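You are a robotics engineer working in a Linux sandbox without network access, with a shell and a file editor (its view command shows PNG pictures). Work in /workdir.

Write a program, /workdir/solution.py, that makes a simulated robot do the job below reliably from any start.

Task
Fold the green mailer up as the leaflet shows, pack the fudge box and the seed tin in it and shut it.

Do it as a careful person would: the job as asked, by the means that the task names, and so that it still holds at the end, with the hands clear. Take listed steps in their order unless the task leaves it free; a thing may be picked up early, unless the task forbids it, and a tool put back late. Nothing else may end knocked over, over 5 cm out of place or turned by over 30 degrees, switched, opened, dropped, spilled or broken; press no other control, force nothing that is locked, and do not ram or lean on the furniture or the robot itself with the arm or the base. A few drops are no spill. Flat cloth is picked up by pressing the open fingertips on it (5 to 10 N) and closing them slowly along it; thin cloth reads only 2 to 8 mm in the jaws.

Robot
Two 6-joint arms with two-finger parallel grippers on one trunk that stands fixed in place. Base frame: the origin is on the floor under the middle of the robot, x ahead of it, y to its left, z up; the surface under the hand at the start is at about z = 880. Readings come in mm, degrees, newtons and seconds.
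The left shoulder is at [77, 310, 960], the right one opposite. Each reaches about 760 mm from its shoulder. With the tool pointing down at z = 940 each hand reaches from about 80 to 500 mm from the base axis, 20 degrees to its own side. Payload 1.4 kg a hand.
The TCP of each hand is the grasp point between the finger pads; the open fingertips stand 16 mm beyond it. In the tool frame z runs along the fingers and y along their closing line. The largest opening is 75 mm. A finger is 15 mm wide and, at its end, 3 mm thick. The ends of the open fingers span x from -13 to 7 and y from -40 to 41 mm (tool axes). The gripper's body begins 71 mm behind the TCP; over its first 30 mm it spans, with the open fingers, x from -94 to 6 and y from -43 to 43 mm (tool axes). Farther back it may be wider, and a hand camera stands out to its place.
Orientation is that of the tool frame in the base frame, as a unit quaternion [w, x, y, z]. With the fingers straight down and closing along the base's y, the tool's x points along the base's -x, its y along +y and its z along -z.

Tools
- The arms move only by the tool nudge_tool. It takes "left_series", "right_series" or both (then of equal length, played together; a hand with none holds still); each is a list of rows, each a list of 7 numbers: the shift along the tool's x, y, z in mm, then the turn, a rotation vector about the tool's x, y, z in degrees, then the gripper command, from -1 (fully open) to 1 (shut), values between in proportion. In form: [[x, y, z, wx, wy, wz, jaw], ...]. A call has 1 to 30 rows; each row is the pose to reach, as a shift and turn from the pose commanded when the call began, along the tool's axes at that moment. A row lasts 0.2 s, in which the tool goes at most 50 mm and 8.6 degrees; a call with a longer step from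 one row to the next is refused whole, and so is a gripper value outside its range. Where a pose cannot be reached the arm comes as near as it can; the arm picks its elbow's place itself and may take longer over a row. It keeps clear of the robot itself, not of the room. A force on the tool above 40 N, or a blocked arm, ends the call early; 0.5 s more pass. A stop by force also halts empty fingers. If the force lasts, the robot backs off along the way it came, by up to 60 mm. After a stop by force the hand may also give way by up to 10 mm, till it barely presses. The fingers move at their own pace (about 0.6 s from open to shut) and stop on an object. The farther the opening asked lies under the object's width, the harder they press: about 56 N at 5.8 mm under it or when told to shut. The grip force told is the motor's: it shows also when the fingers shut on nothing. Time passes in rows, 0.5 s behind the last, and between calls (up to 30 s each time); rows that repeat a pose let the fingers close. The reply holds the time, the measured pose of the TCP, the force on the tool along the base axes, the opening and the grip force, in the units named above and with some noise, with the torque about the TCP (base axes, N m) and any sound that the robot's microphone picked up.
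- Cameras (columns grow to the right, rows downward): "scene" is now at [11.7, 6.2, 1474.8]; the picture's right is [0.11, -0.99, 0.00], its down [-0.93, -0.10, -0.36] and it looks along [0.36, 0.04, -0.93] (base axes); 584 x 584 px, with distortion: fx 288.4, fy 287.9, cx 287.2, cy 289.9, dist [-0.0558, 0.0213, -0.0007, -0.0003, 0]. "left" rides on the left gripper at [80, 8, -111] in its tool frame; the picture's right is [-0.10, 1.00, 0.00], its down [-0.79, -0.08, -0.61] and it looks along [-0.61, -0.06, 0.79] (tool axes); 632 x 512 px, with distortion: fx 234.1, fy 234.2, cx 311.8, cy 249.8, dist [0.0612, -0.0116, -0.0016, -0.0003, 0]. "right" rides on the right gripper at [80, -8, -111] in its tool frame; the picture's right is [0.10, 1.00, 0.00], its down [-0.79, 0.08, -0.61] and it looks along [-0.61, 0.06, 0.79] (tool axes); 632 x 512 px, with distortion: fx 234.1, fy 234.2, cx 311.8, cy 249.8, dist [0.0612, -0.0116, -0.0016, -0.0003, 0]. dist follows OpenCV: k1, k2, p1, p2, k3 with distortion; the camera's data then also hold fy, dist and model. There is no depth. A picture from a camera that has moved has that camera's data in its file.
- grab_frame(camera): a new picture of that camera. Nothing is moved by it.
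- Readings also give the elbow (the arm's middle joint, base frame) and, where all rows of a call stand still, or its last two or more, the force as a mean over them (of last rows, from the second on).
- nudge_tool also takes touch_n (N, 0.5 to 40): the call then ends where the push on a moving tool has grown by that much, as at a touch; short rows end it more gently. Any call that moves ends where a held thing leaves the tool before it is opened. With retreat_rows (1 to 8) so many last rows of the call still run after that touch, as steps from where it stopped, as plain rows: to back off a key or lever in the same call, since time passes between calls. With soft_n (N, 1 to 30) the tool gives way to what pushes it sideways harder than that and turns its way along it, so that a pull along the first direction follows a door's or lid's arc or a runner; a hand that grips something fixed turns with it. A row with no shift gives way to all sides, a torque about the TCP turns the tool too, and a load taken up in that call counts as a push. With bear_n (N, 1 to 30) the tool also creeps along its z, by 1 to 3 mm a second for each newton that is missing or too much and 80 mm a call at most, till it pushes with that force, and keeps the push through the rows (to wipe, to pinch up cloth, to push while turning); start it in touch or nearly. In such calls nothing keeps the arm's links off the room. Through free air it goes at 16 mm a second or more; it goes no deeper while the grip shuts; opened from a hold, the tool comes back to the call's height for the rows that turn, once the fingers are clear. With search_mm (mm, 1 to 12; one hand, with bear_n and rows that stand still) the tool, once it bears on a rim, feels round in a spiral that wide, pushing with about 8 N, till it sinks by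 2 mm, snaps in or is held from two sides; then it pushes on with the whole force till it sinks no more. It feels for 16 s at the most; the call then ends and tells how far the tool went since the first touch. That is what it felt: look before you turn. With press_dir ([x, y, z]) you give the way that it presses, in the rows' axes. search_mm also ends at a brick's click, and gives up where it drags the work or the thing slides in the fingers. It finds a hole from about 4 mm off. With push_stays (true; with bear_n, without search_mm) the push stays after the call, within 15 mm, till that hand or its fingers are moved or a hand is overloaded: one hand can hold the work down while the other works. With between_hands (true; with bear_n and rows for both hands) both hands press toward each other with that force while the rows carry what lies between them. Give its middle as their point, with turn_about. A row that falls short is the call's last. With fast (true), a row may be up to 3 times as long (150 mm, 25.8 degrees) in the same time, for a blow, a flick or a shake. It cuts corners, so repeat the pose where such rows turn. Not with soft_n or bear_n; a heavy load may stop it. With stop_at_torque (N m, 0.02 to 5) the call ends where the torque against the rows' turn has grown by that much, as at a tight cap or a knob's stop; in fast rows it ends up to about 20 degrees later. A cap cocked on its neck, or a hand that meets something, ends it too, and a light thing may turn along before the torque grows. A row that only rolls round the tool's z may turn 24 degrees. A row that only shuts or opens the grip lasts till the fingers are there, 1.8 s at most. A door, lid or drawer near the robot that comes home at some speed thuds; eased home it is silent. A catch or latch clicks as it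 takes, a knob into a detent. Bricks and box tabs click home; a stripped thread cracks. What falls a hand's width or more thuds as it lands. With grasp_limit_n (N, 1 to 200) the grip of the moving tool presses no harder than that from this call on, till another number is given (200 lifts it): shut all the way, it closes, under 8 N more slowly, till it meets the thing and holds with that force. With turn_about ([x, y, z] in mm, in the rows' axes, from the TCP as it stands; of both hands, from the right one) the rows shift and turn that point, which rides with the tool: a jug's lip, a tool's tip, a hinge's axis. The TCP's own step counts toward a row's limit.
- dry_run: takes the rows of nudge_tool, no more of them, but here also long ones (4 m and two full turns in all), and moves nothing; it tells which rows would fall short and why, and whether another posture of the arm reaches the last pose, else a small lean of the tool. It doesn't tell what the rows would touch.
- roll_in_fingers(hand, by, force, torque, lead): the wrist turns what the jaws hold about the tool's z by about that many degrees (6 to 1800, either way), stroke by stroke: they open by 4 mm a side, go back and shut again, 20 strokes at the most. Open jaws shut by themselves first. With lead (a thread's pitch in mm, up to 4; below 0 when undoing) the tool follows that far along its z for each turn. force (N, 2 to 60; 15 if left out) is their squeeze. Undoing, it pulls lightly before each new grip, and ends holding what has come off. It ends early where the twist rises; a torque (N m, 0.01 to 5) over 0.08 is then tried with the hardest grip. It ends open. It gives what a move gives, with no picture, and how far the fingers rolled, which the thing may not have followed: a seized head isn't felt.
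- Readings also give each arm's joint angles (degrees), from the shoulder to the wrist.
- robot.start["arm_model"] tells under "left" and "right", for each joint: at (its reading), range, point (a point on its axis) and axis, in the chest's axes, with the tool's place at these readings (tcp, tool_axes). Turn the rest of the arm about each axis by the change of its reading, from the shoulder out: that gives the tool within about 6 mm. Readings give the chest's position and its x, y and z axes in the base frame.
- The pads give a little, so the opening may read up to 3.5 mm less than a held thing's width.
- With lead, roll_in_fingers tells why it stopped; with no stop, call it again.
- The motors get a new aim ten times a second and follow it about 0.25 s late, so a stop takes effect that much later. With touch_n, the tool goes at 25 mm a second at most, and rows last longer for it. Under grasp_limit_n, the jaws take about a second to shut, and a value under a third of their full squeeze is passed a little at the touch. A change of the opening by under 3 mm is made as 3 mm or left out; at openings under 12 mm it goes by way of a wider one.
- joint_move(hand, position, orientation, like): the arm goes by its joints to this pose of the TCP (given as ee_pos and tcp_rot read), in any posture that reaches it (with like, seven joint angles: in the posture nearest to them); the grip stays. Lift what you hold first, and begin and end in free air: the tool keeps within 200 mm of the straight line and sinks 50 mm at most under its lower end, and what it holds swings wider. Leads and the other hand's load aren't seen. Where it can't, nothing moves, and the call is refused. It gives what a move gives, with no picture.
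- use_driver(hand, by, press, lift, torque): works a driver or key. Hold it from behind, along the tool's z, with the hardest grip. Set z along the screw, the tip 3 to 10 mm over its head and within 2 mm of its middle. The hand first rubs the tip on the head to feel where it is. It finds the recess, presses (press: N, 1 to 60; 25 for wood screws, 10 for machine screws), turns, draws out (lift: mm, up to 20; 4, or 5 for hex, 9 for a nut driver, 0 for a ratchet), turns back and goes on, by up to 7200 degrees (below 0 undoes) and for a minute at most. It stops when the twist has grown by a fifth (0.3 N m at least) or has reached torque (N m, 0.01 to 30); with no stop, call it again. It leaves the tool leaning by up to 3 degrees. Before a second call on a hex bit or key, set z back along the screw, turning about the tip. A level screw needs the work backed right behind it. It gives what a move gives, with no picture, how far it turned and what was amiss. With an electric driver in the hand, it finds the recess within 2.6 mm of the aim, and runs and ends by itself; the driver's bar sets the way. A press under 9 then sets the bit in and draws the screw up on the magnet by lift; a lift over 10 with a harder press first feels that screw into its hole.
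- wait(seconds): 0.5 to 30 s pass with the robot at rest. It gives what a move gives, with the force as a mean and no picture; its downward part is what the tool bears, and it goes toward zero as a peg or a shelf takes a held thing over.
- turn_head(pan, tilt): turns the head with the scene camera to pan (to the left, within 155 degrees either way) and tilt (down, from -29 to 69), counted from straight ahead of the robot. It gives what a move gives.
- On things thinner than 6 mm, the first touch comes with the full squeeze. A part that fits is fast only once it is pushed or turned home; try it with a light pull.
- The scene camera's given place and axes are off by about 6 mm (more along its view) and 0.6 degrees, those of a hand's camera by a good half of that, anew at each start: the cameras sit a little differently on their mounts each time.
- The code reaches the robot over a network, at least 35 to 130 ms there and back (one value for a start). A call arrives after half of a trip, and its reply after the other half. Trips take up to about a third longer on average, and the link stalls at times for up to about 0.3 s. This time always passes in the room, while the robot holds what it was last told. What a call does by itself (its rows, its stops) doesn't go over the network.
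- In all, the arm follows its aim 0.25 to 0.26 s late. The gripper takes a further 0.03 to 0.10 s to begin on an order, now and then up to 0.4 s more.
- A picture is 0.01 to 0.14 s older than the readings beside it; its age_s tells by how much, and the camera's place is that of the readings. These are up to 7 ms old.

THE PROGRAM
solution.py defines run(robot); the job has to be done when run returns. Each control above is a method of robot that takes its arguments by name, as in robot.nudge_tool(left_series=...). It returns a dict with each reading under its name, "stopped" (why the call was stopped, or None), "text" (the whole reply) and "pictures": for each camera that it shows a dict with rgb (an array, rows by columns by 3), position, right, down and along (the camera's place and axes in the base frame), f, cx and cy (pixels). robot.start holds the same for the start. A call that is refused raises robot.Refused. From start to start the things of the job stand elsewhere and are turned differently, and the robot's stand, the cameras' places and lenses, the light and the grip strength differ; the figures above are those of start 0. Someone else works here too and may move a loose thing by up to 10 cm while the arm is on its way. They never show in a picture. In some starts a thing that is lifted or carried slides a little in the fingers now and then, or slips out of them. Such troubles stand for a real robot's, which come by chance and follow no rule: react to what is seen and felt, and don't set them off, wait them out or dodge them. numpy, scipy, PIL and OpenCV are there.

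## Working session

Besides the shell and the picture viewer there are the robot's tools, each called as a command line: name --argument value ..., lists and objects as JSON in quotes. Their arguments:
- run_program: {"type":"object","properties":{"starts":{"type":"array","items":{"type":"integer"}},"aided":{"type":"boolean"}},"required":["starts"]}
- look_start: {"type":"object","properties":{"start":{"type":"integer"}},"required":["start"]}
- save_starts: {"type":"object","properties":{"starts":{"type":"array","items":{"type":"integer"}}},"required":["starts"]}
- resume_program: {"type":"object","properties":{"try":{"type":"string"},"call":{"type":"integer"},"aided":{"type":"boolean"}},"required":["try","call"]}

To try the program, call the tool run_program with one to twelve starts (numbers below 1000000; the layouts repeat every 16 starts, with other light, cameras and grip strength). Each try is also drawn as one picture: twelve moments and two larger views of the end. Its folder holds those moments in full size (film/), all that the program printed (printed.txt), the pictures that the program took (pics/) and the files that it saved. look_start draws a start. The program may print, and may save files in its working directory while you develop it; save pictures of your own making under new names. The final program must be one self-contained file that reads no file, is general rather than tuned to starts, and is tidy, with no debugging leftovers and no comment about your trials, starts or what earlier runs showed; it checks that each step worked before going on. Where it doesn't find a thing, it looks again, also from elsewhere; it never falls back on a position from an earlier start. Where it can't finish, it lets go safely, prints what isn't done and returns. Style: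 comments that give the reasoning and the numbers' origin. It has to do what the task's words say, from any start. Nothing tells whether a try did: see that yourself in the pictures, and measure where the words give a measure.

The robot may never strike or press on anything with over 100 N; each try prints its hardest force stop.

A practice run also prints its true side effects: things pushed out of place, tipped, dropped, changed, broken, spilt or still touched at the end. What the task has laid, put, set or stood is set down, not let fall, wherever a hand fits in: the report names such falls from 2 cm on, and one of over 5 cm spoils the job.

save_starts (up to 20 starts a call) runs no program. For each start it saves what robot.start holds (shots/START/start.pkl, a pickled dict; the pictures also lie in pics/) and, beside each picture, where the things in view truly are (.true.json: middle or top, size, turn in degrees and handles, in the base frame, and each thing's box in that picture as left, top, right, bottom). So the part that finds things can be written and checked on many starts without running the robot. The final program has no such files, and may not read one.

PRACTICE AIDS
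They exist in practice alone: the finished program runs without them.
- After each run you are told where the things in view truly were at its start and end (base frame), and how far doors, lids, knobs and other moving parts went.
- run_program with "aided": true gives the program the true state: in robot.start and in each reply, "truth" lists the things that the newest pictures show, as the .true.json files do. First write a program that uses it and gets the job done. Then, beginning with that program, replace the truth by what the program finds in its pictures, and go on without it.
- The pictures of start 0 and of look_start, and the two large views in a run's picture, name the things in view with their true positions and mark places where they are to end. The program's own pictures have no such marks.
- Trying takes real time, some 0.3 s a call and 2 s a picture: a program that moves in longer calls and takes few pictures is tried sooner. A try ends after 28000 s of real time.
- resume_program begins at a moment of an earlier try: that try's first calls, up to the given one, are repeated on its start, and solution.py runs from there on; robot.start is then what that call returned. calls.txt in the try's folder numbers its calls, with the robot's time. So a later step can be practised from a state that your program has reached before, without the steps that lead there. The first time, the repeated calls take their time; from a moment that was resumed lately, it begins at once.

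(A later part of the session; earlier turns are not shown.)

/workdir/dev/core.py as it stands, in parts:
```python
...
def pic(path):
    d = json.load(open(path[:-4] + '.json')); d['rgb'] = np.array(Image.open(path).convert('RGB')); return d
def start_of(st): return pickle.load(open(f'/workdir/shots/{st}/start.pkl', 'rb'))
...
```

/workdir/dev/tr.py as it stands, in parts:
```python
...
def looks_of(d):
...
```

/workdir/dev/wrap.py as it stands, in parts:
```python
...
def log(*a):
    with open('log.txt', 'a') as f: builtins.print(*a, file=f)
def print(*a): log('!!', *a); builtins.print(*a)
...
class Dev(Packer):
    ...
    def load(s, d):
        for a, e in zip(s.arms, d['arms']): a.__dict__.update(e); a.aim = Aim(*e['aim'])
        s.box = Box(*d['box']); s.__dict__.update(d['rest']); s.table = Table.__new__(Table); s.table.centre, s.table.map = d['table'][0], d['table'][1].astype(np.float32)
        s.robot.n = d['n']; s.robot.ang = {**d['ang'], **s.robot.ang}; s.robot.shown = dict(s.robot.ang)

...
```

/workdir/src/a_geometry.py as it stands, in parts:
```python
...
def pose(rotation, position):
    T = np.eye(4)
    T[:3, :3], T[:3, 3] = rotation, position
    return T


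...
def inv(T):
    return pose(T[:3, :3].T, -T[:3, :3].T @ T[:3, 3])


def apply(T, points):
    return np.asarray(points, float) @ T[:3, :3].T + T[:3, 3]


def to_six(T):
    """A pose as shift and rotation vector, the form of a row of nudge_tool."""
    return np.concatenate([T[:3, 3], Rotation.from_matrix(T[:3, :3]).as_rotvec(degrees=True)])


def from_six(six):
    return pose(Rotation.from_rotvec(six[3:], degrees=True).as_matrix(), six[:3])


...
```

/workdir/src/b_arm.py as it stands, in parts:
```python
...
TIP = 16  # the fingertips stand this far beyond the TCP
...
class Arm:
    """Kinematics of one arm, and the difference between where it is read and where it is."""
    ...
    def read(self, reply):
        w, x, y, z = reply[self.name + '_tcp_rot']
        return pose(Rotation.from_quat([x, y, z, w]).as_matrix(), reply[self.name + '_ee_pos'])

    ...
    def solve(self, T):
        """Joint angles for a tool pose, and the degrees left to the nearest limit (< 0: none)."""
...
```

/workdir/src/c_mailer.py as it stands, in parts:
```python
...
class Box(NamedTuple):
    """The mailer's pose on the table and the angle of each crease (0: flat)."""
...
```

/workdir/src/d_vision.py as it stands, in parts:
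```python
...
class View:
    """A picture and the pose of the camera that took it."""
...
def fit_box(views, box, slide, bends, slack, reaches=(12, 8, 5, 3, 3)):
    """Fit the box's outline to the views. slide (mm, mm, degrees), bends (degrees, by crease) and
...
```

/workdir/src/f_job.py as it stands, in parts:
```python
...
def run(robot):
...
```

```bash
cd /workdir; L() { grep -v 'travel:\|feel_table' runs/$1/log.txt | sed 's/<counted//' | cut -c1-185; }; echo 46; L 076_start46 | sed -n 2,75p
```

```text
46
== 0 raise the front wall from call 28 t=43
   look 33 approach moved[-0.5 -0.5 -0. ] err[-0.3  0.3 -0.5] 6s
[34 59] raise_front:1181 r[6 82 0] d[-6 4 5] F[-1 0 23] w0.0 M[367 2 742]-93
[42 66] raise_front:1184 l[-36 -99 2] d[-2 9 -1] F[-3 -7 8] w74.9
[43 68] raise_front:1186 l[-37 -96 2] d[-1 3 -2] F[-4 -8 6] w74.9 r[6 79 0] d[-6 7 6] F[2 2 24] w0.0
[44 69] raise_front:1198 l[-37 -97 1] d[-1 3 -2] F[-5 -8 13] w74.9
[45 73] raise_front:1200 l[-36 -25 120] d[-2 -37 -12] F[0 0 -2] w74.9 M[367 2 743]-93/1
!! raise the front wall: stopped in row 11 (left hand): the force on the tool passed its limit at 40 N (the readings are from after the stop); the commanded pose is now the measured one
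[46 76] raise_front:1202 l[-39 -99 7] d[0 0 0] F[1 2 -1] w74.9 M[367 3 743]-93/1
   >> stopped in row 11 (left hand): the force on the tool passed its limit at 40 N (the readings are from after the stop); the commanded pose is now the measured one
[47 77]  l[-39 -100 7] d[0 0 0] F[1 2 -1] w74.9 r[-19 94 31] d[19 -8 -25] F[-1 2 -2] w0.0
[48 79] release:875 l[-82 -101 53] d[0 0 1] F[1 1 -3] w74.9
[49 81] release:875 r[21 112 77] d[14 -9 -21] F[-1 6 -3] w38.0
   look 55 step moved[-2.2 -1.8 -0.1] err[-1.5 -1.4 -0.6] TILT=0/0 BA=1/2 9s
   look 60 approach moved[0.8 1.7 0.2] err[-0.7  0.3 -0.4] 7s
[61 95] raise_front:1181 r[0 95 7] d[0 -9 -1] F[-1 5 6] w0.0 M[367 3 744]-93/2 BA=2
[70 103] raise_front:1184 l[-35 -99 2] d[-3 10 -2] F[-2 -7 6] w74.9
[71 104] raise_front:1186 l[-36 -96 2] d[-2 3 -2] F[-5 -7 9] w74.9 r[0 93 6] d[0 -7 0] F[-1 5 7] w0.0
[72 109] raise_front:1200 l[-43 -55 108] d[5 -7 0] F[-1 -8 0] w74.9 M[382 3 774]-94/29 FR=6 BA=28
[73 112] raise_front:1202 l[-38 -98 4] d[0 8 -1] F[-5 -3 10] w74.9 M[373 4 742]-94/1 FR=1 BA=1
[74 113] raise_front:1204 l[-40 -92 5] d[2 -2 -1] F[-7 -5 11] w74.9 M[372 4 743]-94/1
[75 114] raise_front:1206 r[5 77 10] d[3 -12 0] F[0 8 5] w45.9 M[374 5 743]-94/1
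[76 116] raise_front:1207 r[9 65 9] d[-1 -1 0] F[1 6 8] w45.5 M[368 6 741]-95 BA=5
[77 118] raise_front:1211 l[-48 -77 35] d[9 -7 5] F[-2 -6 -5] w67.7 M[376 8 749]-98/6 FR=6
[78 121] raise_front:1213 l[-64 -33 21] d[24 17 22] F[-2 -4 2] w22.4 r[8 91 11] d[0 -26 -4] F[2 3 7] w45.5 M[439 5 744]-107/2
[79 122] raise_front:1219 l[-64 -29 16] d[25 16 23] F[-2 -4 -2] w22.4 M[442 4 742]-108/1
[80 122] raise_front:1219 l[-65 -28 12] d[25 18 25] F[-2 -6 2] w22.4 M[444 4 742]-108 FR=4
[81 123] raise_front:1219 l[-65 -28 7] d[25 19 25] F[-4 -7 6] w22.4 M[444 4 741]-108 FR=1
[82 126] raise_front:1220 l[-65 -28 7] d[25 19 25] F[-4 -7 5] w22.4
[83 129] raise_front:1221 l[-40 -74 98] d[1 -1 2] F[0 1 -3] w21.8
[84 130] raise_front:1223 r[-5 73 81] d[13 -9 -24] F[-1 -1 -2] w45.9 M[443 4 742]-108
   look 89 step moved[ -6.1  73.9 -14.6] err[-0.8 -1.9 -0. ] TILT=0/0 FR=2/1 BA=7/6 LFE=0/-0 RFE=1/-0 13s
   look 94 approach moved[-0.9  1.7  0.1] err[-1.7 -0.2  0. ] 9s
[95 146] raise_front:1181 r[-42 81 5] d[-3 5 0] F[1 -2 8] w0.0 M[443 3 749]-108/6
[102 152] raise_front:1184 l[-82 -92 5] d[-1 3 -1] F[0 -4 3] w74.6
[103 154] raise_front:1186 l[-85 -87 6] d[2 -7 -3] F[-2 -8 -1] w74.9 r[-43 79 5] d[-2 7 0] F[2 2 7] w0.0 M[444 4 744]-108/2
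[104 155] raise_front:1198 l[-86 -87 5] d[2 -7 -3] F[-2 -7 2] w74.9 M[445 4 744]-108/2
[105 155] raise_front:1198 l[-85 -87 5] d[2 -7 -5] F[-3 -8 6] w74.9
[106 156] raise_front:1198 l[-85 -87 5] d[2 -7 -6] F[-2 -8 8] w74.9
[107 157] raise_front:1198 l[-85 -87 4] d[2 -7 -7] F[-4 -10 12] w74.9
[108 161] raise_front:1200 l[-86 -61 98] d[3 -10 -2] F[-2 -5 -1] w74.9 M[453 2 773]-109/28 FR=5 BA=28
[109 164] raise_front:1202 l[-84 -90 7] d[1 0 0] F[1 -3 2] w74.6 M[445 4 746]-108/4 FR=1 BA=4
[110 165] raise_front:1204 l[-86 -85 10] d[3 -8 -3] F[0 -6 0] w74.9
[111 167] raise_front:1206 r[-45 63 11] d[0 1 0] F[-2 5 7] w45.9 M[451 5 747]-109/5
[112 168] raise_front:1207 r[-43 55 9] d[-2 8 0] F[-2 7 6] w45.5 M[451 5 746]-110/3 FR=4
[113 171] raise_front:1211 l[-88 -74 43] d[5 -10 0] F[-1 -4 -4] w67.7 M[453 5 753]-110/10 FR=14 LOW=2 BA=10
[114 174] raise_front:1213 l[-100 -34 24] d[15 18 16] F[-2 -6 2] w21.4 r[-43 71 11] d[-2 -8 -4] F[1 3 8] w45.5 M[499 -12 745]-118/3 FR=20 BA=6
[115 175] raise_front:1219 l[-101 -29 20] d[16 16 17] F[-2 -6 2] w21.4 M[503 -14 744]-119/2
[116 176] raise_front:1219 l[-101 -26 15] d[16 15 17] F[-1 -5 2] w21.4 M[506 -16 743]-120/1 FR=18
[117 176] raise_front:1219 l[-101 -25 11] d[17 17 18] F[-1 -6 2] w21.8 M[507 -17 741]-120 LOW=0
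[118 180] raise_front:1220 l[-101 -25 11] d[17 17 18] F[-2 -6 2] w21.8 FR=16
[119 182] raise_front:1221 l[-84 -75 95] d[-1 0 1] F[0 1 -3] w20.8 FR=5
[120 184] raise_front:1223 r[-61 67 89] d[16 -4 -32] F[2 -2 -2] w45.9 M[506 -16 742]-120
   look 125 step moved[  0.2  64.3 -12.1] err[-0.6 -2.1 -0.1] TILT=0/0 FR=6/5 BA=7/6 LFE=0/-0 RFE=1/-0 9s
   look 130 approach moved[-1.3  2.3  0.2] err[-1.9  0.2  0.1] 6s
[131 197] raise_front:1181 r[-5 78 4] d[5 8 2] F[4 -3 12] w0.0 M[506 -17 749]-120/6
[138 203] raise_front:1184 l[-37 -90 11] d[-1 0 -2] F[0 -5 2] w74.9
[139 204] raise_front:1186 l[-40 -83 14] d[2 -12 -5] F[-2 -4 -2] w74.9 r[-6 74 4] d[6 12 2] F[4 4 14] w0.0
[140 205] raise_front:1198 l[-40 -83 13] d[2 -12 -6] F[0 -5 0] w74.9
[141 206] raise_front:1198 l[-40 -83 13] d[2 -11 -7] F[-1 -5 1] w74.9
[142 206] raise_front:1198 l[-39 -83 13] d[1 -11 -8] F[-1 -5 2] w74.9
[143 207] raise_front:1198 l[-39 -83 12] d[1 -11 -9] F[-1 -6 4] w74.9 M[506 -17 748]-120/6
[144 208] raise_front:1198 l[-39 -83 11] d[1 -11 -10] F[0 -11 7] w74.9 M[506 -16 748]-120/6
[145 209] raise_front:1198 l[-39 -83 11] d[1 -11 -11] F[0 -11 8] w74.9
[146 213] raise_front:1200 l[-41 -42 115] d[3 -29 -12] F[0 -5 -1] w74.9 M[517 -22 781]-120/36 FR=11 BA=35 RWT=-2
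[147 216] raise_front:1202 l[-38 -90 14] d[0 -1 -2] F[1 -4 1] w74.9 M[506 -16 751]-120/8 FR=7 BA=8 ROW=2
[148 217] raise_front:1204 l[-41 -79 19] d[2 -15 -6] F[1 -6 -2] w74.9 M[506 -16 752]-120/9
[149 218] raise_front:1206 r[-10 58 10] d[10 6 0] F[-3 4 10] w45.5 M[509 -16 752]-120/9 LOW=2
[150 220] raise_front:1207 r[-9 49 10] d[9 14 0] F[-2 6 11] w45.5 M[508 -16 749]-120/7 FR=16
[151 222] raise_front:1211 l[-41 -66 54] d[3 -18 -6] F[0 -4 -3] w67.3 M[511 -17 759]-121/15 FR=22 BA=15
[152 226] raise_front:1213 l[-47 -32 26] d[7 16 14] F[1 -14 3] w22.4 r[-4 60 5] d[4 3 2] F[0 3 6] w45.5 M[530 -28 741]-126 FR=69 LOW=0 BA=3 LI=-4
[153 226] raise_front:1219 l[-47 -31 21] d[8 18 16] F[0 -6 3] w22.4
[154 227] raise_front:1219 l[-47 -29 16] d[8 19 17] F[0 -5 2] w22.1 FR=67
[155 228] raise_front:1219 l[-48 -28 11] d[9 19 18] F[0 -4 2] w22.1
```

```bash
cd /workdir; grep 'feel_table' runs/076_start46/log.txt | sed 's/<raise_front//' | cut -c1-100 | head -26; head -1 runs/076_start46/log.txt; echo; for s in 35 36 37 39 40 44 32 33 34 38 45; do echo $s $(grep 'feel_table' runs/076_start$s/log.txt | tail -12 | sed -E 's/.* ([lr])\[-?[0-9]+ (-?[0-9]+) (-?[0-9]+)\] d\[-?[0-9]+ (-?[0-9]+) (-?[0-9]+)\] F\[-?[0-9]+ -?[0-9]+ (-?[0-9]+)\].*/\1z\3,dv\4,dz\5,F\6/' | tr '\n' ' '); done; grep -h '>>' runs/0[5-7]*/log.txt | grep -v 'heard: click' | sed -E 's/[0-9]+/N/g' | cut -c1-260 | sort | uniq -c | sort -rn | head
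```

```text
[35 61] feel_table:1028 l[-39 -101 13] d[1 0 0] F[-1 0 3] w74.9
[36 61] feel_table:1028 l[-39 -102 10] d[1 0 1] F[-1 0 2] w74.9
[37 62] feel_table:1028 l[-39 -102 9] d[1 0 0] F[0 0 2] w74.9
[38 63] feel_table:1028 l[-39 -101 6] d[1 0 1] F[0 1 3] w74.9
[39 64] feel_table:1028 l[-39 -101 4] d[1 0 1] F[-1 -1 2] w74.9
[40 64] feel_table:1028 l[-39 -102 2] d[1 0 1] F[0 0 3] w74.9
[41 65] feel_table:1028 l[-39 -102 1] d[1 0 0] F[-5 -4 11] w74.6 M[367 2 741]-93
[62 96] feel_table:1028 l[-38 -102 14] d[0 0 -1] F[-1 -1 2] w74.9
[63 97] feel_table:1028 l[-39 -103 11] d[1 1 0] F[-2 -2 2] w74.9
[64 98] feel_table:1028 l[-39 -103 10] d[0 1 -1] F[0 0 2] w74.9
[65 98] feel_table:1028 l[-39 -103 7] d[1 1 0] F[0 -1 2] w74.9
[66 99] feel_table:1028 l[-38 -102 5] d[0 0 0] F[-1 1 -2] w74.9 M[367 3 743]-93/1
[67 100] feel_table:1028 l[-38 -102 4] d[0 0 -1] F[0 1 2] w74.9
[68 101] feel_table:1028 l[-38 -102 2] d[0 0 -1] F[-2 0 3] w74.9 M[367 3 741]-93 BA=-0
[69 102] feel_table:1028 l[-37 -102 0] d[-1 0 -2] F[-7 -3 15] w74.9
[96 147] feel_table:1028 l[-82 -102 12] d[-1 0 -2] F[1 0 2] w74.6 M[443 3 748]-108/5
[97 148] feel_table:1028 l[-82 -102 9] d[-1 1 -2] F[-1 -2 1] w74.6 M[443 3 746]-108/4
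[98 149] feel_table:1028 l[-82 -102 7] d[-1 1 -1] F[1 -2 3] w74.6 M[442 4 745]-108/3 BA=3
[99 150] feel_table:1028 l[-82 -103 5] d[-1 1 -2] F[0 0 2] w74.6 M[442 4 744]-108/3
[100 150] feel_table:1028 l[-82 -103 4] d[-1 1 -2] F[-2 0 6] w74.6 M[442 4 744]-108/2
[101 151] feel_table:1028 l[-81 -103 4] d[-2 1 -4] F[-2 0 8] w74.6
[132 198] feel_table:1028 l[-37 -104 16] d[-1 1 -1] F[1 -3 2] w74.9
[133 198] feel_table:1028 l[-37 -103 14] d[-1 1 -1] F[1 -2 1] w74.9
[134 199] feel_table:1028 l[-37 -103 12] d[-1 1 -2] F[0 -3 2] w74.9
[135 200] feel_table:1028 l[-38 -103 10] d[-1 1 -1] F[1 -1 3] w74.9
[136 201] feel_table:1028 l[-37 -103 10] d[-1 1 -3] F[0 -3 5] w74.9
[1 3] travel:861<park l[-331 -101 215] d[1 1 -1] F[0 2 0] w74.9 M[367 2 741]-93

35 rz12,dv0,dz-1,F2 rz10,dv0,dz-1,F2 rz8,dv0,dz-1,F2 rz6,dv1,dz-1,F3 rz6,dv1,dz-2,F9 rz13,dv0,dz-2,F2 rz10,dv1,dz-1,F2 rz8,dv0,dz-1,F2 rz6,dv1,dz-1,F3 rz6,dv1,dz-3,F5
36 rz18,dv0,dz-2,F1 rz15,dv-1,dz-1,F2 rz14,dv0,dz-1,F1 rz12,dv0,dz-1,F2 rz11,dv1,dz-2,F5 rz10,dv1,dz-4,F9
37 rz5,dv-1,dz1,F2 rz4,dv0,dz0,F3 rz2,dv0,dz0,F1 rz0,dv0,dz0,F5 rz0,dv0,dz-2,F6 rz13,dv-1,dz0,F3 rz11,dv0,dz-1,F2 rz10,dv0,dz-2,F2 rz8,dv0,dz-1,F2 rz7,dv1,dz-2,F8 rz6,dv2,dz-3,F14
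39 rz12,dv2,dz1,F2 rz11,dv2,dz0,F3 rz9,dv2,dz0,F2 rz6,dv1,dz0,F2 rz4,dv2,dz1,F2 rz3,dv1,dz0,F2 rz2,dv1,dz-1,F6
40 lz7,dv-2,dz-1,F2 lz5,dv0,dz-1,F1 lz3,dv-1,dz-1,F2 lz1,dv0,dz-1,F3 lz1,dv0,dz-3,F17 lz10,dv0,dz-1,F2 lz8,dv1,dz0,F2 lz6,dv1,dz0,F2 lz5,dv1,dz-1,F11
44 rz19,dv0,dz-1,F2 rz17,dv1,dz-1,F1 rz14,dv1,dz0,F1 rz13,dv1,dz-1,F5 rz12,dv2,dz-2,F7
32 rz11,dv0,dz0,F1 rz9,dv0,dz0,F2 rz8,dv0,dz-1,F2 rz6,dv0,dz-1,F4 rz6,dv0,dz-2,F9
33 rz13,dv2,dz0,F2 rz11,dv1,dz0,F1 rz10,dv1,dz-1,F2 rz8,dv1,dz-1,F5 rz8,dv2,dz-3,F9
34 rz15,dv-1,dz0,F1 rz13,dv0,dz0,F2 rz11,dv-1,dz0,F2 rz10,dv0,dz-1,F3 rz10,dv-1,dz-3,F6
38 lz10,dv2,dz0,F2 lz8,dv2,dz0,F1 lz6,dv1,dz0,F1 lz5,dv2,dz-1,F4 lz4,dv2,dz-3,F10
45 rz13,dv0,dz-1,F2 rz11,dv1,dz-1,F2 rz8,dv0,dz0,F1 rz7,dv-1,dz-1,F3 rz7,dv0,dz-2,F6
     11    >> stopped in row N (left hand): the force on the tool passed its limit at N N (the readings are from after the stop); the commanded pose is now the measured one
      5    >> stopped in row N (right hand): the force on the tool passed its limit at N N (the readings are from after the stop); the commanded pose is now the measured one
      3    >> stopped in row N (left hand): the held thing left the tool; the commanded pose is now the measured one
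      2    >> stopped in row N (right hand): the held thing left the tool; the commanded pose is now the measured one
      2    >> right hand out of reach, approached as far as the arm can: row N (row N: the arm would meet the robot's body; short by N.N mm and N.N degrees)
```

```bash
cd /workdir; sed -n 110,320p src/d_vision.py; grep CAL runs/076_start46/log.txt; cat dev/how.py | head -30
```

```text
    """Slide a thing from the pose start by up to half mm and turn it by each angle, for the best
    match of its faces with the votes (1 on it, -1 beside it, either on its unsure faces).
    Returns score and pose."""
    def silhouette(faces):
        shape = np.zeros((2 * size + 1,) * 2, np.uint8)
        for face in faces:
            rays = apply(trial, face) - eye
            cast = eye + rays * (centre[2] - eye[2]) / rays[:, 2:] - centre
            cv2.fillPoly(shape, [np.round((cast[:, :2] / cell + size) * 8).astype(np.int32)], 1,
                         shift=3)
        return shape.astype(np.float32)

    eye, centre = view.pose[:3, 3], start[:3, 3]
    size, extra = int(1.2 * np.abs(np.vstack(faces)).max() / cell) + 12, int(half / cell)
    seen = view.from_above(votes.astype(np.float32), centre, cell, size + extra)
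    best = (-1, start)
    for angle in angles:
        trial = start @ level(0, 0, 0, angle)
        shape = silhouette(faces)
        whole = np.maximum(shape, silhouette(unsure))
        template = shape + whole - cv2.dilate(whole, np.ones((11, 11)))
        scores = cv2.matchTemplate(seen, template, cv2.TM_CCORR) / np.abs(template).sum()
        _, score, _, (i, j) = cv2.minMaxLoc(scores)
        if score > best[0]:
            best = (score, shift([(i - extra) * cell, (j - extra) * cell, 0]) @ trial)
    return best


def search_box(view, box, half, angles, cell=5):
    faces = [apply(folded(name, box.folds), panel.corners) for name, panel in PANELS.items()]
    score, found = search(view, view.votes, box.pose, faces, half, angles, cell)
    return score, Box(found, box.folds)


def fit_box(views, box, slide, bends, slack, reaches=(12, 8, 5, 3, 3)):
    """Fit the box's outline to the views. slide (mm, mm, degrees), bends (degrees, by crease) and
    slack (mm, degrees) say how far box, creases and cameras may be from where they are thought
    to be. The views' poses are corrected in place. Returns the box, the number of matches and the
    covariance of the last camera's pose."""
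    names = list(bends)
    spread = np.concatenate([slide, list(bends.values()), np.tile(np.repeat(slack, 3), len(views))])
    cameras = [view.pose for view in views]
    x = np.zeros(len(spread))

    def unpack(x):
        p = x * spread
        folds = {name: box.folds.get(name, 0) + d for name, d in zip(names, p[3:])}
        nudges = p[3 + len(names):].reshape(-1, 6)
        return box.slid(*p[:3]).bent(folds), [C @ from_six(d) for C, d in zip(cameras, nudges)]

    def misses(x):
        trial, poses = unpack(x)
        frames = np.array(trial.frames())
        out = []
        for view, camera, (panel, point, pixel, normal) in zip(views, poses, matches):
            points = np.einsum('nij,nj->ni', frames[panel, :3, :3], point) + frames[panel, :3, 3]
            out.append(((view.project(points, camera) - pixel) * normal).sum(1))
        return np.concatenate(out)

    fitted = box
    for reach in reaches:
        matches = [view.outline(fitted, reach) for view in views]
        miss = misses(x)
        slopes = np.column_stack([(misses(x + 1e-3 * e) - miss) / 1e-3 for e in np.eye(len(x))])
        step = np.zeros(len(x))
        for _ in range(6):
            # Neighbouring matches err together, so each counts as good to 1.5 pixels only.
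            weight = 1 / (1 + ((miss + slopes @ step) / (reach / 4))**2) / 1.5**2
            information = (slopes.T * weight) @ slopes + np.eye(len(x))
            step = -np.linalg.solve(information, (slopes.T * weight) @ miss + x)
        x += step
        fitted, poses = unpack(x)
        for view, camera in zip(views, poses):
            view.pose = camera
    covariance = np.linalg.inv(information) * np.outer(spread, spread)
    return fitted, int((np.abs(misses(x)) < 1.5).sum()), covariance[-6:, -6:]


def track(views, box, guesses):
    """The box as the views (the scene's first) show it now. guesses are sets of fold angles that
    it may have come to, the likeliest first. Each is fitted, and the best fit counts."""
    spans = {name: [folds.get(name, 0) for folds in guesses] for name in PANELS}
    spans = {name: (min(span), max(span)) for name, span in spans.items() if np.ptp(span) > 0}
    bends = {name: 8 if name in spans else 2.5 for name in PANELS}
    cameras = [view.pose for view in views]

    def fit(trial):
        for view, camera in zip(views, cameras):
            view.pose = camera
        if trial.folds.get('base', 0) < 3:
            return fit_box(views, trial.bent({'base': 0}), (8, 8, 3), {**bends, 'base': 0}, (1, 0.15))[0]
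        return fit_box(views, trial, (8, 8, 3), bends, (1, 0.15))[0]

    def score(trial, guess):
        # Where the pictures are silent, 3 square mm a degree decide for the guess.
        return (sum(view.agreement(trial) for view in views)
                - 3 * sum(abs(trial.folds.get(name, 0) - guess.get(name, 0)) for name in spans))

    fits = []
    for guess in guesses:
        trial = Box(box.pose, guess)
        # It normally moves by a few mm, but someone may have pushed it by up to 100 mm.
        here = search_box(views[0], trial, 5, [0])[0]
        elsewhere, found = search_box(views[0], trial, 120, np.arange(-24, 25, 4))
        trial = fit(found if elsewhere > here + 0.06 else trial)
        if spans:
            for name, (low, high) in spans.items():
                angles = [trial.folds[name], *np.arange(low - 6, high + 19, 4)]
                trial = max((trial.bent({name: angle}) for angle in angles),
                            key=lambda trial: score(trial, guess))
            trial = fit(trial)
        fits.append((score(trial, guess) - 400 * len(fits), trial))
    return max(fits, key=lambda fit: fit[0])[1]


GOODS = {'fudge box': np.array([105, 50, 20]), 'seed tin': np.array([80, 52, 19])}
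BOARD = 9  # height of the board that the goods lie on
SQUARE = np.array([(1, 1), (-1, 1), (-1, -1), (1, -1)])


def find_good(view, name, near, half):
    """The pose of a good's middle, at the height of the pose near and within half mm of it."""
    own = view.goods(near[:3, 3])[name].astype(np.uint8)
    # The print on the lids is some 4 mm wide; fill it in.
    blot = int(6 * view.focal[0] / np.linalg.norm(near[:3, 3] - view.pose[:3, 3])) // 2 * 2 + 3
    votes = 2.0 * cv2.morphologyEx(own, cv2.MORPH_CLOSE, np.ones((blot, blot))) - 1
    # The side faces may lie in deep shade, so only the top is counted on.
    *sides, top = [np.insert(SQUARE, axis, end, axis=1) * GOODS[name] / 2
                   for axis in range(3) for end in (-1, 1)]
    rough = search(view, votes, near, [top], half, np.arange(-90, 90, 10), 4, sides)[1]
    score, found = search(view, votes, rough, [top], 9, np.arange(-9, 10, 1.5), 1.5, sides)
    return found if score > 0.5 else None


class Table:
    """Where the table top is bare or lies under the mailer, as the scene camera shows it."""

    CELL, COUNT = 4, 180

    def __init__(self, view, box):
        self.centre = box.pose[:3, 3]
        bare = view.from_above(view.wood(self.centre) | view.mask(box), self.centre, self.CELL,
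                               self.COUNT)
        # Knots in the wood and blurred edges are narrower than any thing.
        bare = cv2.morphologyEx(bare, cv2.MORPH_CLOSE, np.ones((5, 5)))
        # The robot's shoulder plate hides what is nearer than x = 225. Nothing stands there.
        bare[:, :self.COUNT + int((225 - self.centre[0]) / self.CELL)] = 1
        self.map = cv2.distanceTransform(bare, cv2.DIST_L2, 5) * self.CELL

    def room(self, points):
        """The least distance from these points to another thing or to the table's edge."""
        cells = (points - self.centre)[:, 1::-1] / self.CELL + self.COUNT
        return map_coordinates(self.map, cells.T, order=1).min()


FINGERTIPS = np.array([[5.9, -39.4, 15], [5.9, 39.4, 15]])  # the open tips as the camera sees them


def find_fingertips(views, mount):
    """Pixels of the two tips: what stays grey in all views while the table behind it changes."""
    colour = np.mean([np.abs(view.rgb[..., 1] - view.rgb[..., 0]) for view in views], 0)
    tips = []
    for guess in views[0].project(FINGERTIPS, mount):
        left, top = np.round(guess).astype(int) - 16
        patch = cv2.resize(colour[top:top + 33, left:left + 33], None, fx=4, fy=4)
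        grey = patch < np.percentile(patch, [5, 70]).mean()
        labels = cv2.connectedComponents(grey.astype(np.uint8))[1]
        ys, xs = np.nonzero(labels == np.bincount(labels[grey]).argmax())
        tips.append([left + (xs[ys < ys.min() + 8].mean() + 0.5) / 4 - 0.5,
                     top + ys.min() / 4 - 0.5])
    return np.array(tips)


def calibrate(shots, box):
    """Find each arm's errors from its camera's views of the flat blank and of its own fingertips.
    shots maps an arm to its views. Returns the blank as both arms together place it."""
    sightings, tips = [], {}
    for arm, views in shots.items():
        tips[arm] = find_fingertips(views, arm.mount)
        for view in views:
            read = view.pose
            found = search_box(view, box, 70, np.arange(-8, 9, 2), cell=4)[1]
            view.pose = box.pose @ inv(found.pose) @ read
            _, count, covariance = fit_box([view], box, (0, 0, 0), {}, (15, 4), (14, 8, 4, 3, 3))
            if count > 90:
                # No arm model is better than about 0.5 mm and 0.1 degrees.
                covariance += np.diag(np.repeat([0.5, 0.1], 3)**2)
                weight = np.linalg.cholesky(np.linalg.inv(covariance)).T
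                sightings.append((arm, read, inv(view.pose) @ box.pose, weight))
        if sum(sighting[0] is arm for sighting in sightings) < 2:
            raise Trouble(f'the {arm.name} camera does not see the blank well enough')

    def misses(x):
        out = [x]
        for arm, errors in zip(shots, x[4:].reshape(-1, 15)):
            arm.errors = errors * arm.SPREAD
            seen = shots[arm][0].project(FINGERTIPS, arm.mount @ from_six(arm.errors[9:]))
            out.append((seen - tips[arm]).ravel() / 0.5)
        for arm, read, blank_in_camera, weight in sightings:
            out.append(weight @ to_six(blank_in_camera @ inv(blank(x)) @ arm.true_camera(read)))
        return np.concatenate(out)

    def blank(x):
        return box.pose @ level(*x[:4] * [30, 30, 30, 5])

    x = least_squares(misses, np.zeros(4 + 15 * len(shots)), loss='soft_l1', f_scale=2).x
    misses(x)  # leaves the best errors in the arms
    return Box(blank(x), {})


CAL [0.1, 0.0, 0.2, 3.4, -0.4, -0.3, 0.8, 1.6, -0.5, 3.2, 4.3, 3.2, -0.1, 0.2, 0.4] [0.5, 0.3, -0.3, 1.6, 1.7, -2.4, -0.7, -1.6, 0.5, -2.8, -0.9, 0.6, -0.3, 0.1, 0.0] [ 0.3  0.8 -0.4  0.   0.  -0.5]
import sys; A=sys.argv[1:]; sys.argv=sys.argv[:1]
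exec(open('fake.py').read().split("LIMIT = 8")[0]); LIMIT=-99
class Stop(Exception): pass
for st in range(16):
    if st==9: continue
    OUT=['']; p=Fake(Robot(st)); m=things(st)['green mailer']; p.box=Box(level(*m['centre'][:2],740,m['yaw']),{})
    ch=p.choose
    def choose(options,stances,*a):
        how=ch(options,stances,*a)
        if len(how)==5:
            S=stances(how); o=f'{st} {how[0].name} {how[1:]} room {[round(p.ease(s)) for s in S]}'
            h=p.other(how[0]); aim=S[3][h]; (c,),r=h.balls(h.solve(aim.pose)[0],0); c=apply(inv(p.box.pose),c)
            print(o,'holder cam',c[24],'stalk',c[23]); raise Stop
        return how
    p.choose=choose
    try:
        for a in p.arms: p.park(a)
        p.raise_front()
    except Stop: pass
```

```bash
cd /workdir/dev; export OMP_NUM_THREADS=1 OPENBLAS_NUM_THREADS=1; cat > camerr.py <<'E'
"""camera pose error at the looks of a run, from fitting the true box"""
import sys
exec(open('core.py').read())
def errs(run, upto, which=('left','right')):
    L = pickle.load(open(f'../runs/{run}/looks.pkl','rb'))
    d = pickle.load(open(f'../runs/{run}/state.pkl','rb'))[0]
    for l in L:
        if l['n'] > upto or l['where'] != 'approach': continue
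        box = Box(*l['out'])
        for (n, cam), P in l['views']:
            if cam not in which: continue
            v = View(pic(f'../runs/{run}/pics/{n:03d}_{cam}.png')); read = v.pose.copy(); v.pose = P.copy()
            _, cnt, cov = fit_box([v], box, (0,0,0), {}, (10, 4), (20, 14, 8, 4, 3, 3))
            arm = Arm(cam, start_of(0)); e = d['arms'][cam=='right']; arm.errors, arm.mount = e['errors'], e['mount']
            M = arm.mount @ from_six(arm.errors[9:]); T0, T1 = inv(box.pose) @ P @ inv(M), inv(box.pose) @ v.pose @ inv(M)
            q = arm.solve(read @ inv(arm.mount))[0]
            print(run[4:], n, cam[0], cnt, 'tip err', apply(T1, TIP*Z) - apply(T0, TIP*Z), 'rot err', to_six(T1 @ inv(T0))[3:], 'sd', np.sqrt(np.diag(cov))[3:].max().round(1), 'q', q.round(0), 'pitch', np.degrees(np.arcsin(abs(T0[2,1]))).round(0))
for a in sys.argv[1:]:
    r, u = a.split(':'); errs(r, int(u))
E
python3 camerr.py 076_start46:135 076_start38:40 076_start40:70 076_start39:40 076_start36:40
```

```text
Traceback (most recent call last):
  File "/workdir/dev/camerr.py", line 19, in <module>
    r, u = a.split(':'); errs(r, int(u))
                         ~~~~^^^^^^^^^^^
  File "/workdir/dev/camerr.py", line 12, in errs
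    v = View(pic(f'../runs/{run}/pics/{n:03d}_{cam}.png')); read = v.pose.copy(); v.pose = P.copy()
             ~~~^^^^^^^^^^^^^^^^^^^^^^^^^^^^^^^^^^^^^^^^^
  File "<string>", line 6, in pic
FileNotFoundError: [Errno 2] No such file or directory: '../runs/076_start46/pics/032_left.json'
```

```bash
cd /workdir/dev; ls ../runs/076_start46/pics/*.png | xargs -n1 basename | tr '\n' ' '; cat tr.py | head -20
```

```text
000_left.png 000_right.png 000_scene.png 006_scene.png 008_left.png 011_left.png 013_left.png 016_left.png 018_left.png 022_right.png 025_right.png 027_right.png 030_right.png 032_right.png 035_scene.png 039_scene.png 040_left.png 041_right.png 066_scene.png 067_left.png 068_right.png 072_scene.png 073_left.png 074_right.png 107_scene.png 108_left.png 109_right.png 113_scene.png 114_left.png 115_right.png 148_scene.png 149_left.png 150_right.png 153_scene.png 154_left.png 155_right.png 189_scene.png 190_left.png 191_right.png """tr.py [-a] run dirs... : replay the recorded looks through the present tracker"""
exec(open('core.py').read())
import sys
from multiprocessing import Pool
SHORT = {n: 'TILT' if n == 'base' else ''.join(w[0] for w in n.split()).upper() if ' ' in n else n[:2].upper() for n in PANELS}
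def looks_of(d):
    d = '/workdir/runs/' + d
    L = pickle.load(open(d + '/looks.pkl', 'rb'))
    calls = [int(l.split()[0]) for l in open(d + '/calls.txt') if 'grab_frame' in l]
    files = sorted(f for f in glob.glob(d + '/pics/*.png') if not os.path.basename(f).startswith('000'))
    m = dict(zip(calls[::-1], files[::-1]))
    for l in L:
        l['views'] = l['views'][:3]; l['files'] = [m[tag[0]] for tag, _ in l['views']]; l['dir'] = os.path.basename(d)
        assert all(tag[1] in f for (tag, _), f in zip(l['views'], l['files'])), (l['views'][0][0], l['files'])
    return L
def views_of(l):
    vs = [View(pic(f)) for f in l['files']]
    for v, (_, p) in zip(vs, l['views']): v.pose = p.copy()
    return vs
def true_box(l): return Box(level(*l['M']['centre'][:2], l['pose'][2, 3], l['M']['yaw']), {**l['truth'], 'base': l['M'].get('tilt', 0) if l['truth'].get('back', 0) < 40 else 0})
```

```bash
cd /workdir/dev; export OMP_NUM_THREADS=1 OPENBLAS_NUM_THREADS=1; python3 - <<'E'
s=open('camerr.py').read()
s=s.replace("exec(open('core.py').read())","exec(open('tr.py').read().split('def true_box')[0])")
s=s.replace("L = pickle.load(open(f'../runs/{run}/looks.pkl','rb'))","L = looks_of(run)")
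s=s.replace("for (n, cam), P in l['views']:","for ((n, cam), P), f in zip(l['views'], l['files']):").replace("pic(f'../runs/{run}/pics/{n:03d}_{cam}.png')","pic(f)")
open('camerr.py','w').write(s)
E
python3 camerr.py 076_start46:135 076_start38:40 076_start40:70 076_start39:40 076_start36:40
```

```text
start46 32 l 133 tip err [-1.9  1.1  1.1] rot err [-0.1  0.1 -0.2] sd 0.3 q [ 40.   8. 149. -13.  57. -47.] pitch 6.0
start46 33 r 113 tip err [ 0.5  0.4 -0.1] rot err [-0.1 -0.   0.3] sd 0.5 q [ 27.  54.  68.  52.  48. -73.] pitch 5.0
start46 59 l 129 tip err [-1.8  0.2  0.4] rot err [-0.1  0.  -0.3] sd 0.3 q [ 40.   7. 150. -13.  56. -48.] pitch 6.0
start46 60 r 116 tip err [ 0.6  0.4 -0.5] rot err [0.1 0.2 0.4] sd 0.4 q [ 26.  51.  70.  48.  40. -73.] pitch 1.0
start46 93 l 111 tip err [-0.1 -0.1  1.1] rot err [-0.1 -0.  -0.1] sd 0.5 q [ 17.  25. 120.  27.  75.  86.] pitch 6.0
start46 94 r 142 tip err [ 0.   0.7 -0.1] rot err [-0.  -0.   0.3] sd 0.3 q [ 26.  54.  66.  23.  51. -30.] pitch 6.0
start46 129 l 100 tip err [ 0.7  0.3 -0.7] rot err [-0.  -0.1 -0.2] sd 0.2 q [ 20.  36. 101.  29.  73.  77.] pitch 14.0
start46 130 r 130 tip err [-0.7 -0.   0. ] rot err [0.  0.1 0.4] sd 0.6 q [ 17.  54.  69.  20.  53. -26.] pitch 8.0
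start38 32 l 102 tip err [-0.6 -0.4  0.2] rot err [-0.1 -0.2  0. ] sd 0.8 q [  3.  25. 122.  34.  74.  70.] pitch 6.0
start38 33 r 153 tip err [ 0.9 -0.   0.7] rot err [ 0.   0.1 -0.1] sd 0.4 q [ 34.  59.  62.  26.  64. -25.] pitch 5.0
start40 31 l 74 tip err [ 1.3 -0.5  0.6] rot err [-0.6  0.   0.3] sd 0.5 q [-24.   5. 142.  25.  99.  57.] pitch 0.0
start40 32 r 177 tip err [-0.9  0.1  0.7] rot err [ 0.1  0.4 -0.3] sd 0.2 q [-17.   0. 104.  77.  90. -17.] pitch 0.0
start40 47 l 114 tip err [ 0.3  0.3 -0.3] rot err [-0.1 -0.1 -0. ] sd 0.5 q [-20.   6. 147.  30.  73.  54.] pitch 6.0
start40 48 r 142 tip err [ 0.1 -0.2  0.7] rot err [-0.   0.1  0.2] sd 0.4 q [50. 65. 51. 26. 73. -9.] pitch 5.0
start39 32 l 103 tip err [-1.1 -0.8 -1.4] rot err [ 0.  -0.1  0.2] sd 0.4 q [ 14.  43.  91.  49.  51. -80.] pitch 5.0
start39 33 r 157 tip err [2.3 0.8 1.5] rot err [ 0.  -0.1  0.2] sd 0.2 q [ 51.  20. 133.  -8.  58. -48.] pitch 6.0
start36 32 l 151 tip err [-0.7  1.8 -0.4] rot err [ 0.1  0.  -0.1] sd 0.4 q [  2.  54.  68.  50.  51. -79.] pitch 5.0
start36 33 r 155 tip err [ 1.5 -0.9  1.2] rot err [-0.2 -0.1  0.1] sd 0.2 q [ 43.  48.  77.  37.  65. -80.] pitch 14.0
```

```bash
cd /workdir; cat > dev/L <<'E'
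#!/bin/bash
# L run from to : log between step headers
grep -v 'travel:\|feel_table' /workdir/runs/$1/log.txt | sed -E 's/<counted//; s/; the commanded pose is now the measured one//; s/ \(the readings are from after the stop\)//; s/ [0-9]+s$//' | awk -v a="$2" -v b="$3" '/^== /{k=$2} k>=a && k<=b' | grep -v '^!! .*stopped in row' | cut -c1-${4:-185}
E
chmod +x dev/L; echo 39; dev/L 076_start39 1 1; echo; echo 33; dev/L 076_start33 4 4 | head -12;  dev/L 076_start33 6 6
```

```text
39
== 1 lift the lid from call 61 t=97
   look 65 approach moved[ 0.1  0.1 -0.1] err[-0.8 -2.1 -0.5] TILT=5/0
[66 104] pinch:1019<hold_front r[128 -69 43] d[2 0 -1] F[2 -2 1] w2.2 M[339 149 748]-76/6 FR=82
[67 106] hold_front:1100<slide r[76 -69 33] d[-1 1 -1] F[5 -3 2] w2.2 M[360 187 743]-90/1 FR=87
[68 107] hold_front:1102<slide r[77 -69 28] d[-2 1 2] F[3 -1 9] w2.2 M[360 186 741]-90
[69 108] release:875<slide r[101 -70 86] d[2 -1 2] F[-4 2 -2] w38.2 M[361 186 749]-90/6
   look 74 approach moved[ 3.8 -1.8 -0.5] err[-0.2 -2.8 -0.5] TILT=6/0
[75 116] raise_back:1250 r[57 -37 -4] d[-12 5 9] F[4 -2 29] w0.0 M[360 185 741]-90
[76 118] raise_back:1251 l[-107 237 51] d[0 0 0] F[3 -7 2] w74.8 M[365 188 742]-92 BA=10 LW=4
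   >> stopped in row 7 (left hand): the force on the tool passed its limit at 40 N
[77 120]  l[-109 238 52] d[1 -1 -1] F[3 -6 2] w74.7 r[20 -34 37] d[25 2 -32] F[0 -1 -2] w0.0
[78 122] release:875 l[-156 210 75] d[1 -2 4] F[0 1 -2] w74.7 M[350 196 746]-86/2
[79 124] release:875 r[55 -30 92] d[20 -2 -30] F[-5 4 -1] w38.0
   look 85 step moved[-10.9 -14.4   6.3] err[ 0.4 -3.1 -0.2] TILT=8/0 BA=8/8 LI=-1/-0 LW=0/2
   look 89 approach moved[-0.6  0.7 -0. ] err[-0.2 -2.5 -0.2] TILT=8/0
[90 138] pinch:1019<hold_front r[52 -69 82] d[21 -1 -34] F[-1 1 0] w1.9 M[353 198 751]-85/8 FR=82
[91 139] hold_front:1100<slide r[51 -66 67] d[24 -2 -35] F[1 1 0] w1.9 M[362 193 744]-90/2 FR=88
[92 140] hold_front:1102<slide r[53 -68 62] d[22 0 -32] F[0 2 10] w1.9 M[361 191 742]-90 FR=90
[93 142] release:875<slide r[91 -67 115] d[12 -4 -27] F[-4 3 -1] w38.0 M[362 191 751]-90/8 FR=86
   look 98 approach moved[-1.9  1.  -0.5] err[-0.9 -1.  -0.5] TILT=8/0
[99 150] raise_back:1250 r[52 -36 3] d[-7 4 2] F[0 1 5] w0.0 M[361 191 741]-90
[100 155] raise_back:1251 l[-77 82 171] d[7 -7 6] F[-5 7 -2] w75.0 M[354 194 756]-89/13 BA=54 LW=25 LI=7
[101 158] raise_back:1255 l[-146 166 141] d[2 -2 3] F[3 -4 0] w74.8 M[351 195 744]-86/2 BA=32 LW=18 LI=3
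[102 160] raise_back:1256 r[30 -30 114] d[15 -2 -34] F[-3 3 0] w0.0 M[345 192 748]-85/4 BA=26
   look 107 step moved[ 16.  -67.7  17.8] err[ 0.4 -4.1  0.3] TILT=19/0 BA=18/19 LI=1/0 LW=10/13
   look 111 approach moved[-0.5 -0.2  0.1] err[-0.1 -4.3  0.4] TILT=19/0
[112 173] pinch:1019<hold_front r[84 -92 101] d[16 -2 -30] F[1 -1 0] w2.0 M[316 183 762]-74/18 FR=69
[113 175] hold_front:1100<slide r[52 -68 66] d[23 0 -34] F[5 -1 1] w2.0 M[361 199 744]-90/2 FR=88
[114 175] hold_front:1102<slide r[55 -69 60] d[20 1 -30] F[5 -3 3] w2.0 M[359 196 742]-90 FR=90
[115 177] release:875<slide r[88 -65 116] d[15 -6 -28] F[-5 2 -1] w38.0 M[362 196 762]-90/17 FR=84
   look 120 approach moved[-5.8 -3.9 -0.2] err[ 0.2 -5.9 -0.2] TILT=17/0
[121 185] raise_back:1250 r[50 -36 2] d[-5 4 3] F[3 -2 6] w0.0 M[359 196 741]-90 BA=17
[122 190] raise_back:1251 l[-73 77 173] d[3 -2 4] F[-5 5 -1] w75.0 M[350 200 753]-86/10 BA=61 LW=20 LI=6
[123 193] raise_back:1255 l[-146 166 143] d[2 -1 2] F[4 -6 -1] w74.8 M[349 200 742]-85 BA=36 LW=18 LI=3
[124 194] raise_back:1256 r[31 -28 113] d[14 -4 -33] F[-5 5 -2] w0.0 M[343 197 746]-84/2 BA=31
   look 129 step moved[ 15.8 -62.5  19.2] err[-0.4 -6.7  0.1] TILT=21/0 FR=89/84 BA=22/22 LI=-0/0 LFE=-0/-10 LW=12/13
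   look 133 approach moved[-0.  -0.3  0.1] err[-0.4 -7.   0.1] TILT=21/0 LFE=0/-10
[134 208] pinch:1019<hold_front r[72 -86 106] d[14 -2 -29] F[3 -1 0] w2.1 M[318 187 765]-72/21 BA=21 FR=66
[135 210] hold_front:1100<slide r[53 -69 65] d[22 1 -33] F[1 -1 0] w2.1 M[358 189 745]-90/2 FR=88
[136 210] hold_front:1102<slide r[55 -71 59] d[20 3 -29] F[4 -3 3] w2.1 M[357 187 742]-90 FR=91
[137 212] release:875<slide r[89 -68 113] d[14 -3 -25] F[-4 0 -2] w38.1 M[359 185 765]-90/20 FR=81
   look 142 approach moved[-5.  -8.1 -0.6] err[ 0.1 -4.1  0.4] TILT=19/0 LFE=-4/-10
[143 220] raise_back:1250 r[52 -37 3] d[-7 5 2] F[4 -4 6] w0.0 M[352 185 741]-91
[144 225] raise_back:1251 l[-73 78 172] d[3 -2 5] F[-4 6 -1] w74.9 M[343 189 751]-87/8 BA=62 LW=21 LI=6
[145 228] raise_back:1255 l[-144 165 146] d[0 -1 -1] F[2 -3 0] w74.7 M[341 190 742]-85/1 BA=36 LW=18 LI=3
[146 230] raise_back:1256 r[30 -28 111] d[15 -4 -32] F[-1 2 -2] w0.0 M[336 187 745]-84/2 BA=33
   look 151 step moved[  9.5 -60.   17.9] err[-0.4 -7.4  0.3] TILT=23/0 BA=23/24 LI=-0/0 LFE=-0/-10 LW=11/13
FAILED RuntimeError: no more goes ['step:1741', 'step:940', 'counted:1739']

33
== 4 fold the right ears in from call 120 t=187
   look 124 approach moved[-0.6 -0.2 -0.2] err[-1.7  0.2  0.2]
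[125 196] pinch:1019<hold_front l[-87 -58 62] d[0 0 0] F[-1 -1 2] w25.2 M[401 146 741]-92
   >> stopped in row 4 (left hand): the force on the tool passed its limit at 46 N
[126 196]  l[-87 -58 61] d[1 0 0] F[0 -2 2] w2.0 r[200 34 174] d[-1 -1 0] F[0 -1 0] w75.1 M[400 146 741]-92
[127 198] release:875 l[-116 -65 117] d[1 3 2] F[0 -1 -2] w38.0 M[400 146 742]-92
[128 200] release:875 r[249 37 209] d[1 -3 2] F[0 -2 -2] w75.1
   look 134 step moved[ 0.  12.  -1.2] err[-2.5  0.1  0. ]
   look 138 approach moved[-0.2  0.3  0. ] err[-2.7  0.4  0.1]
[139 209] pinch:1019<hold_front l[-74 -67 31] d[-1 -1 -1] F[0 -2 1] w2.3 M[401 148 742]-92 FR=88 LFE=91
[140 210] hold_front:1102<fold_right_ears l[-74 -68 30] d[-1 0 0] F[-1 -2 7] w2.3 M[401 148 742]-91
   look 144 approach moved[0.1 0.6 0.8] err[-0.6  0.1 -0.2]
== 6 lock the left side from call 191 t=283
   look 195 approach moved[0.7 1.2 0.2] err[-2.   0.8  0.4] RBE=83/90
[196 293] pinch:1019<hold_right_side r[106 -18 26] d[-1 -2 -1] F[-1 1 1] w8.7 M[401 160 742]-90
[197 294] hold_right_side:1387<lock_left_side r[106 -19 25] d[-1 -1 0] F[2 -3 7] w8.7 M[401 160 741]-90
   look 201 approach moved[ 0.2 -0.4 -0.2] err[-0.8  0.4  0.2] RBE=83/90
[202 300] push_wing_back:1399<lock_left_side l[-135 108 117] d[0 4 0] F[1 -6 2] w0.0 M[406 160 741]-92 BA=85 LW=-25 LI=-8
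[203 302] push_wing_back:1400<lock_left_side l[-192 60 170] d[1 0 0] F[4 -4 0] w0.0 LW=-6 LI=-2
   look 207 lock_left_side moved[-0.3  4.1 -1.1] err[-1.1  0.4  0.1] LI=0/-2 LW=-10/-6 RBE=84/90
   look 211 approach moved[ 0.2 -1.   0.1] err[-0.9 -0.6  0.1]
[212 309] raise_side:1317<lock_left_side l[-267 -20 7] d[2 0 -1] F[2 -2 1] w0.0 r[108 -18 27] d[0 -3 -1] F[-4 2 2] w8.7 M[404 160 755]-91/7
[213 310] raise_side:1319<lock_left_side l[-224 -20 5] d[2 0 1] F[3 -3 3] w0.0
[214 312] raise_side:1326<lock_left_side l[-96 -21 113] d[-1 1 0] F[-4 3 0] w0.0 r[107 -19 25] d[-1 -1 1] F[3 -3 9] w8.7 M[404 159 742]-90 LFE=90 LOW=90 LWT=9 LIW=8 LBE=90
[215 314] raise_side:1328<lock_left_side l[-92 -22 82] d[-4 2 -4] F[-1 0 3] w62.6 r[107 -18 26] d[-1 -2 0] F[3 -3 6] w8.7 M[404 159 741]-90 LWT=33 LIW=14
   look 218 lock_left_side moved[ 1.  -0.2  0.4] err[-0.9  0.2 -0.5] LBE=84/90 LOW=93/90 LWT=29/33 LIW=17/14 RBE=84/90
[219 318] roll_over:1340<lock_left_side l[-83 -21 45] d[0 1 1] F[-2 3 0] w62.6 LWT=92 LIW=11
[220 320] roll_over:1342<lock_left_side l[-90 -19 17] d[-1 -1 -2] F[-1 -2 2] w37.1 M[404 158 741]-90 LWT=99 LIW=51
[221 321] roll_over:1345<lock_left_side l[-94 -19 13] d[-5 -1 -3] F[0 -1 9] w28.7 LIW=61
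[222 322] roll_over:1346<lock_left_side l[-102 -19 13] d[0 -1 -3] F[0 1 11] w8.7 M[404 157 741]-90 LWT=71 LIW=109
[223 324] roll_over:1350<lock_left_side l[-104 -20 11] d[-1 0 -2] F[1 -2 26] w8.7
[224 326] roll_over:1352<lock_left_side l[-105 -21 24] d[0 1 1] F[0 1 -2] w29.6
[225 327] release:875<lock_left_side l[-105 -39 86] d[0 0 1] F[0 3 -2] w37.7
[227 332] lock_left_side:1421 r[102 -17 26] d[3 -3 -1] F[-3 2 4] w8.7 M[385 59 742]-90
[228 334] release:875<lock_left_side r[106 -37 85] d[-1 -2 2] F[0 1 -3] w37.7 M[385 59 741]-90
   look 233 step moved[-5.3  0.4 -0.3] err[-1.3  0.4 -0.3] FR=88/87 BA=85/87 LFE=83/90 LBE=81/90 LWT=86/69 LIW=101/109 RFE=83/90 RBE=82/90
```

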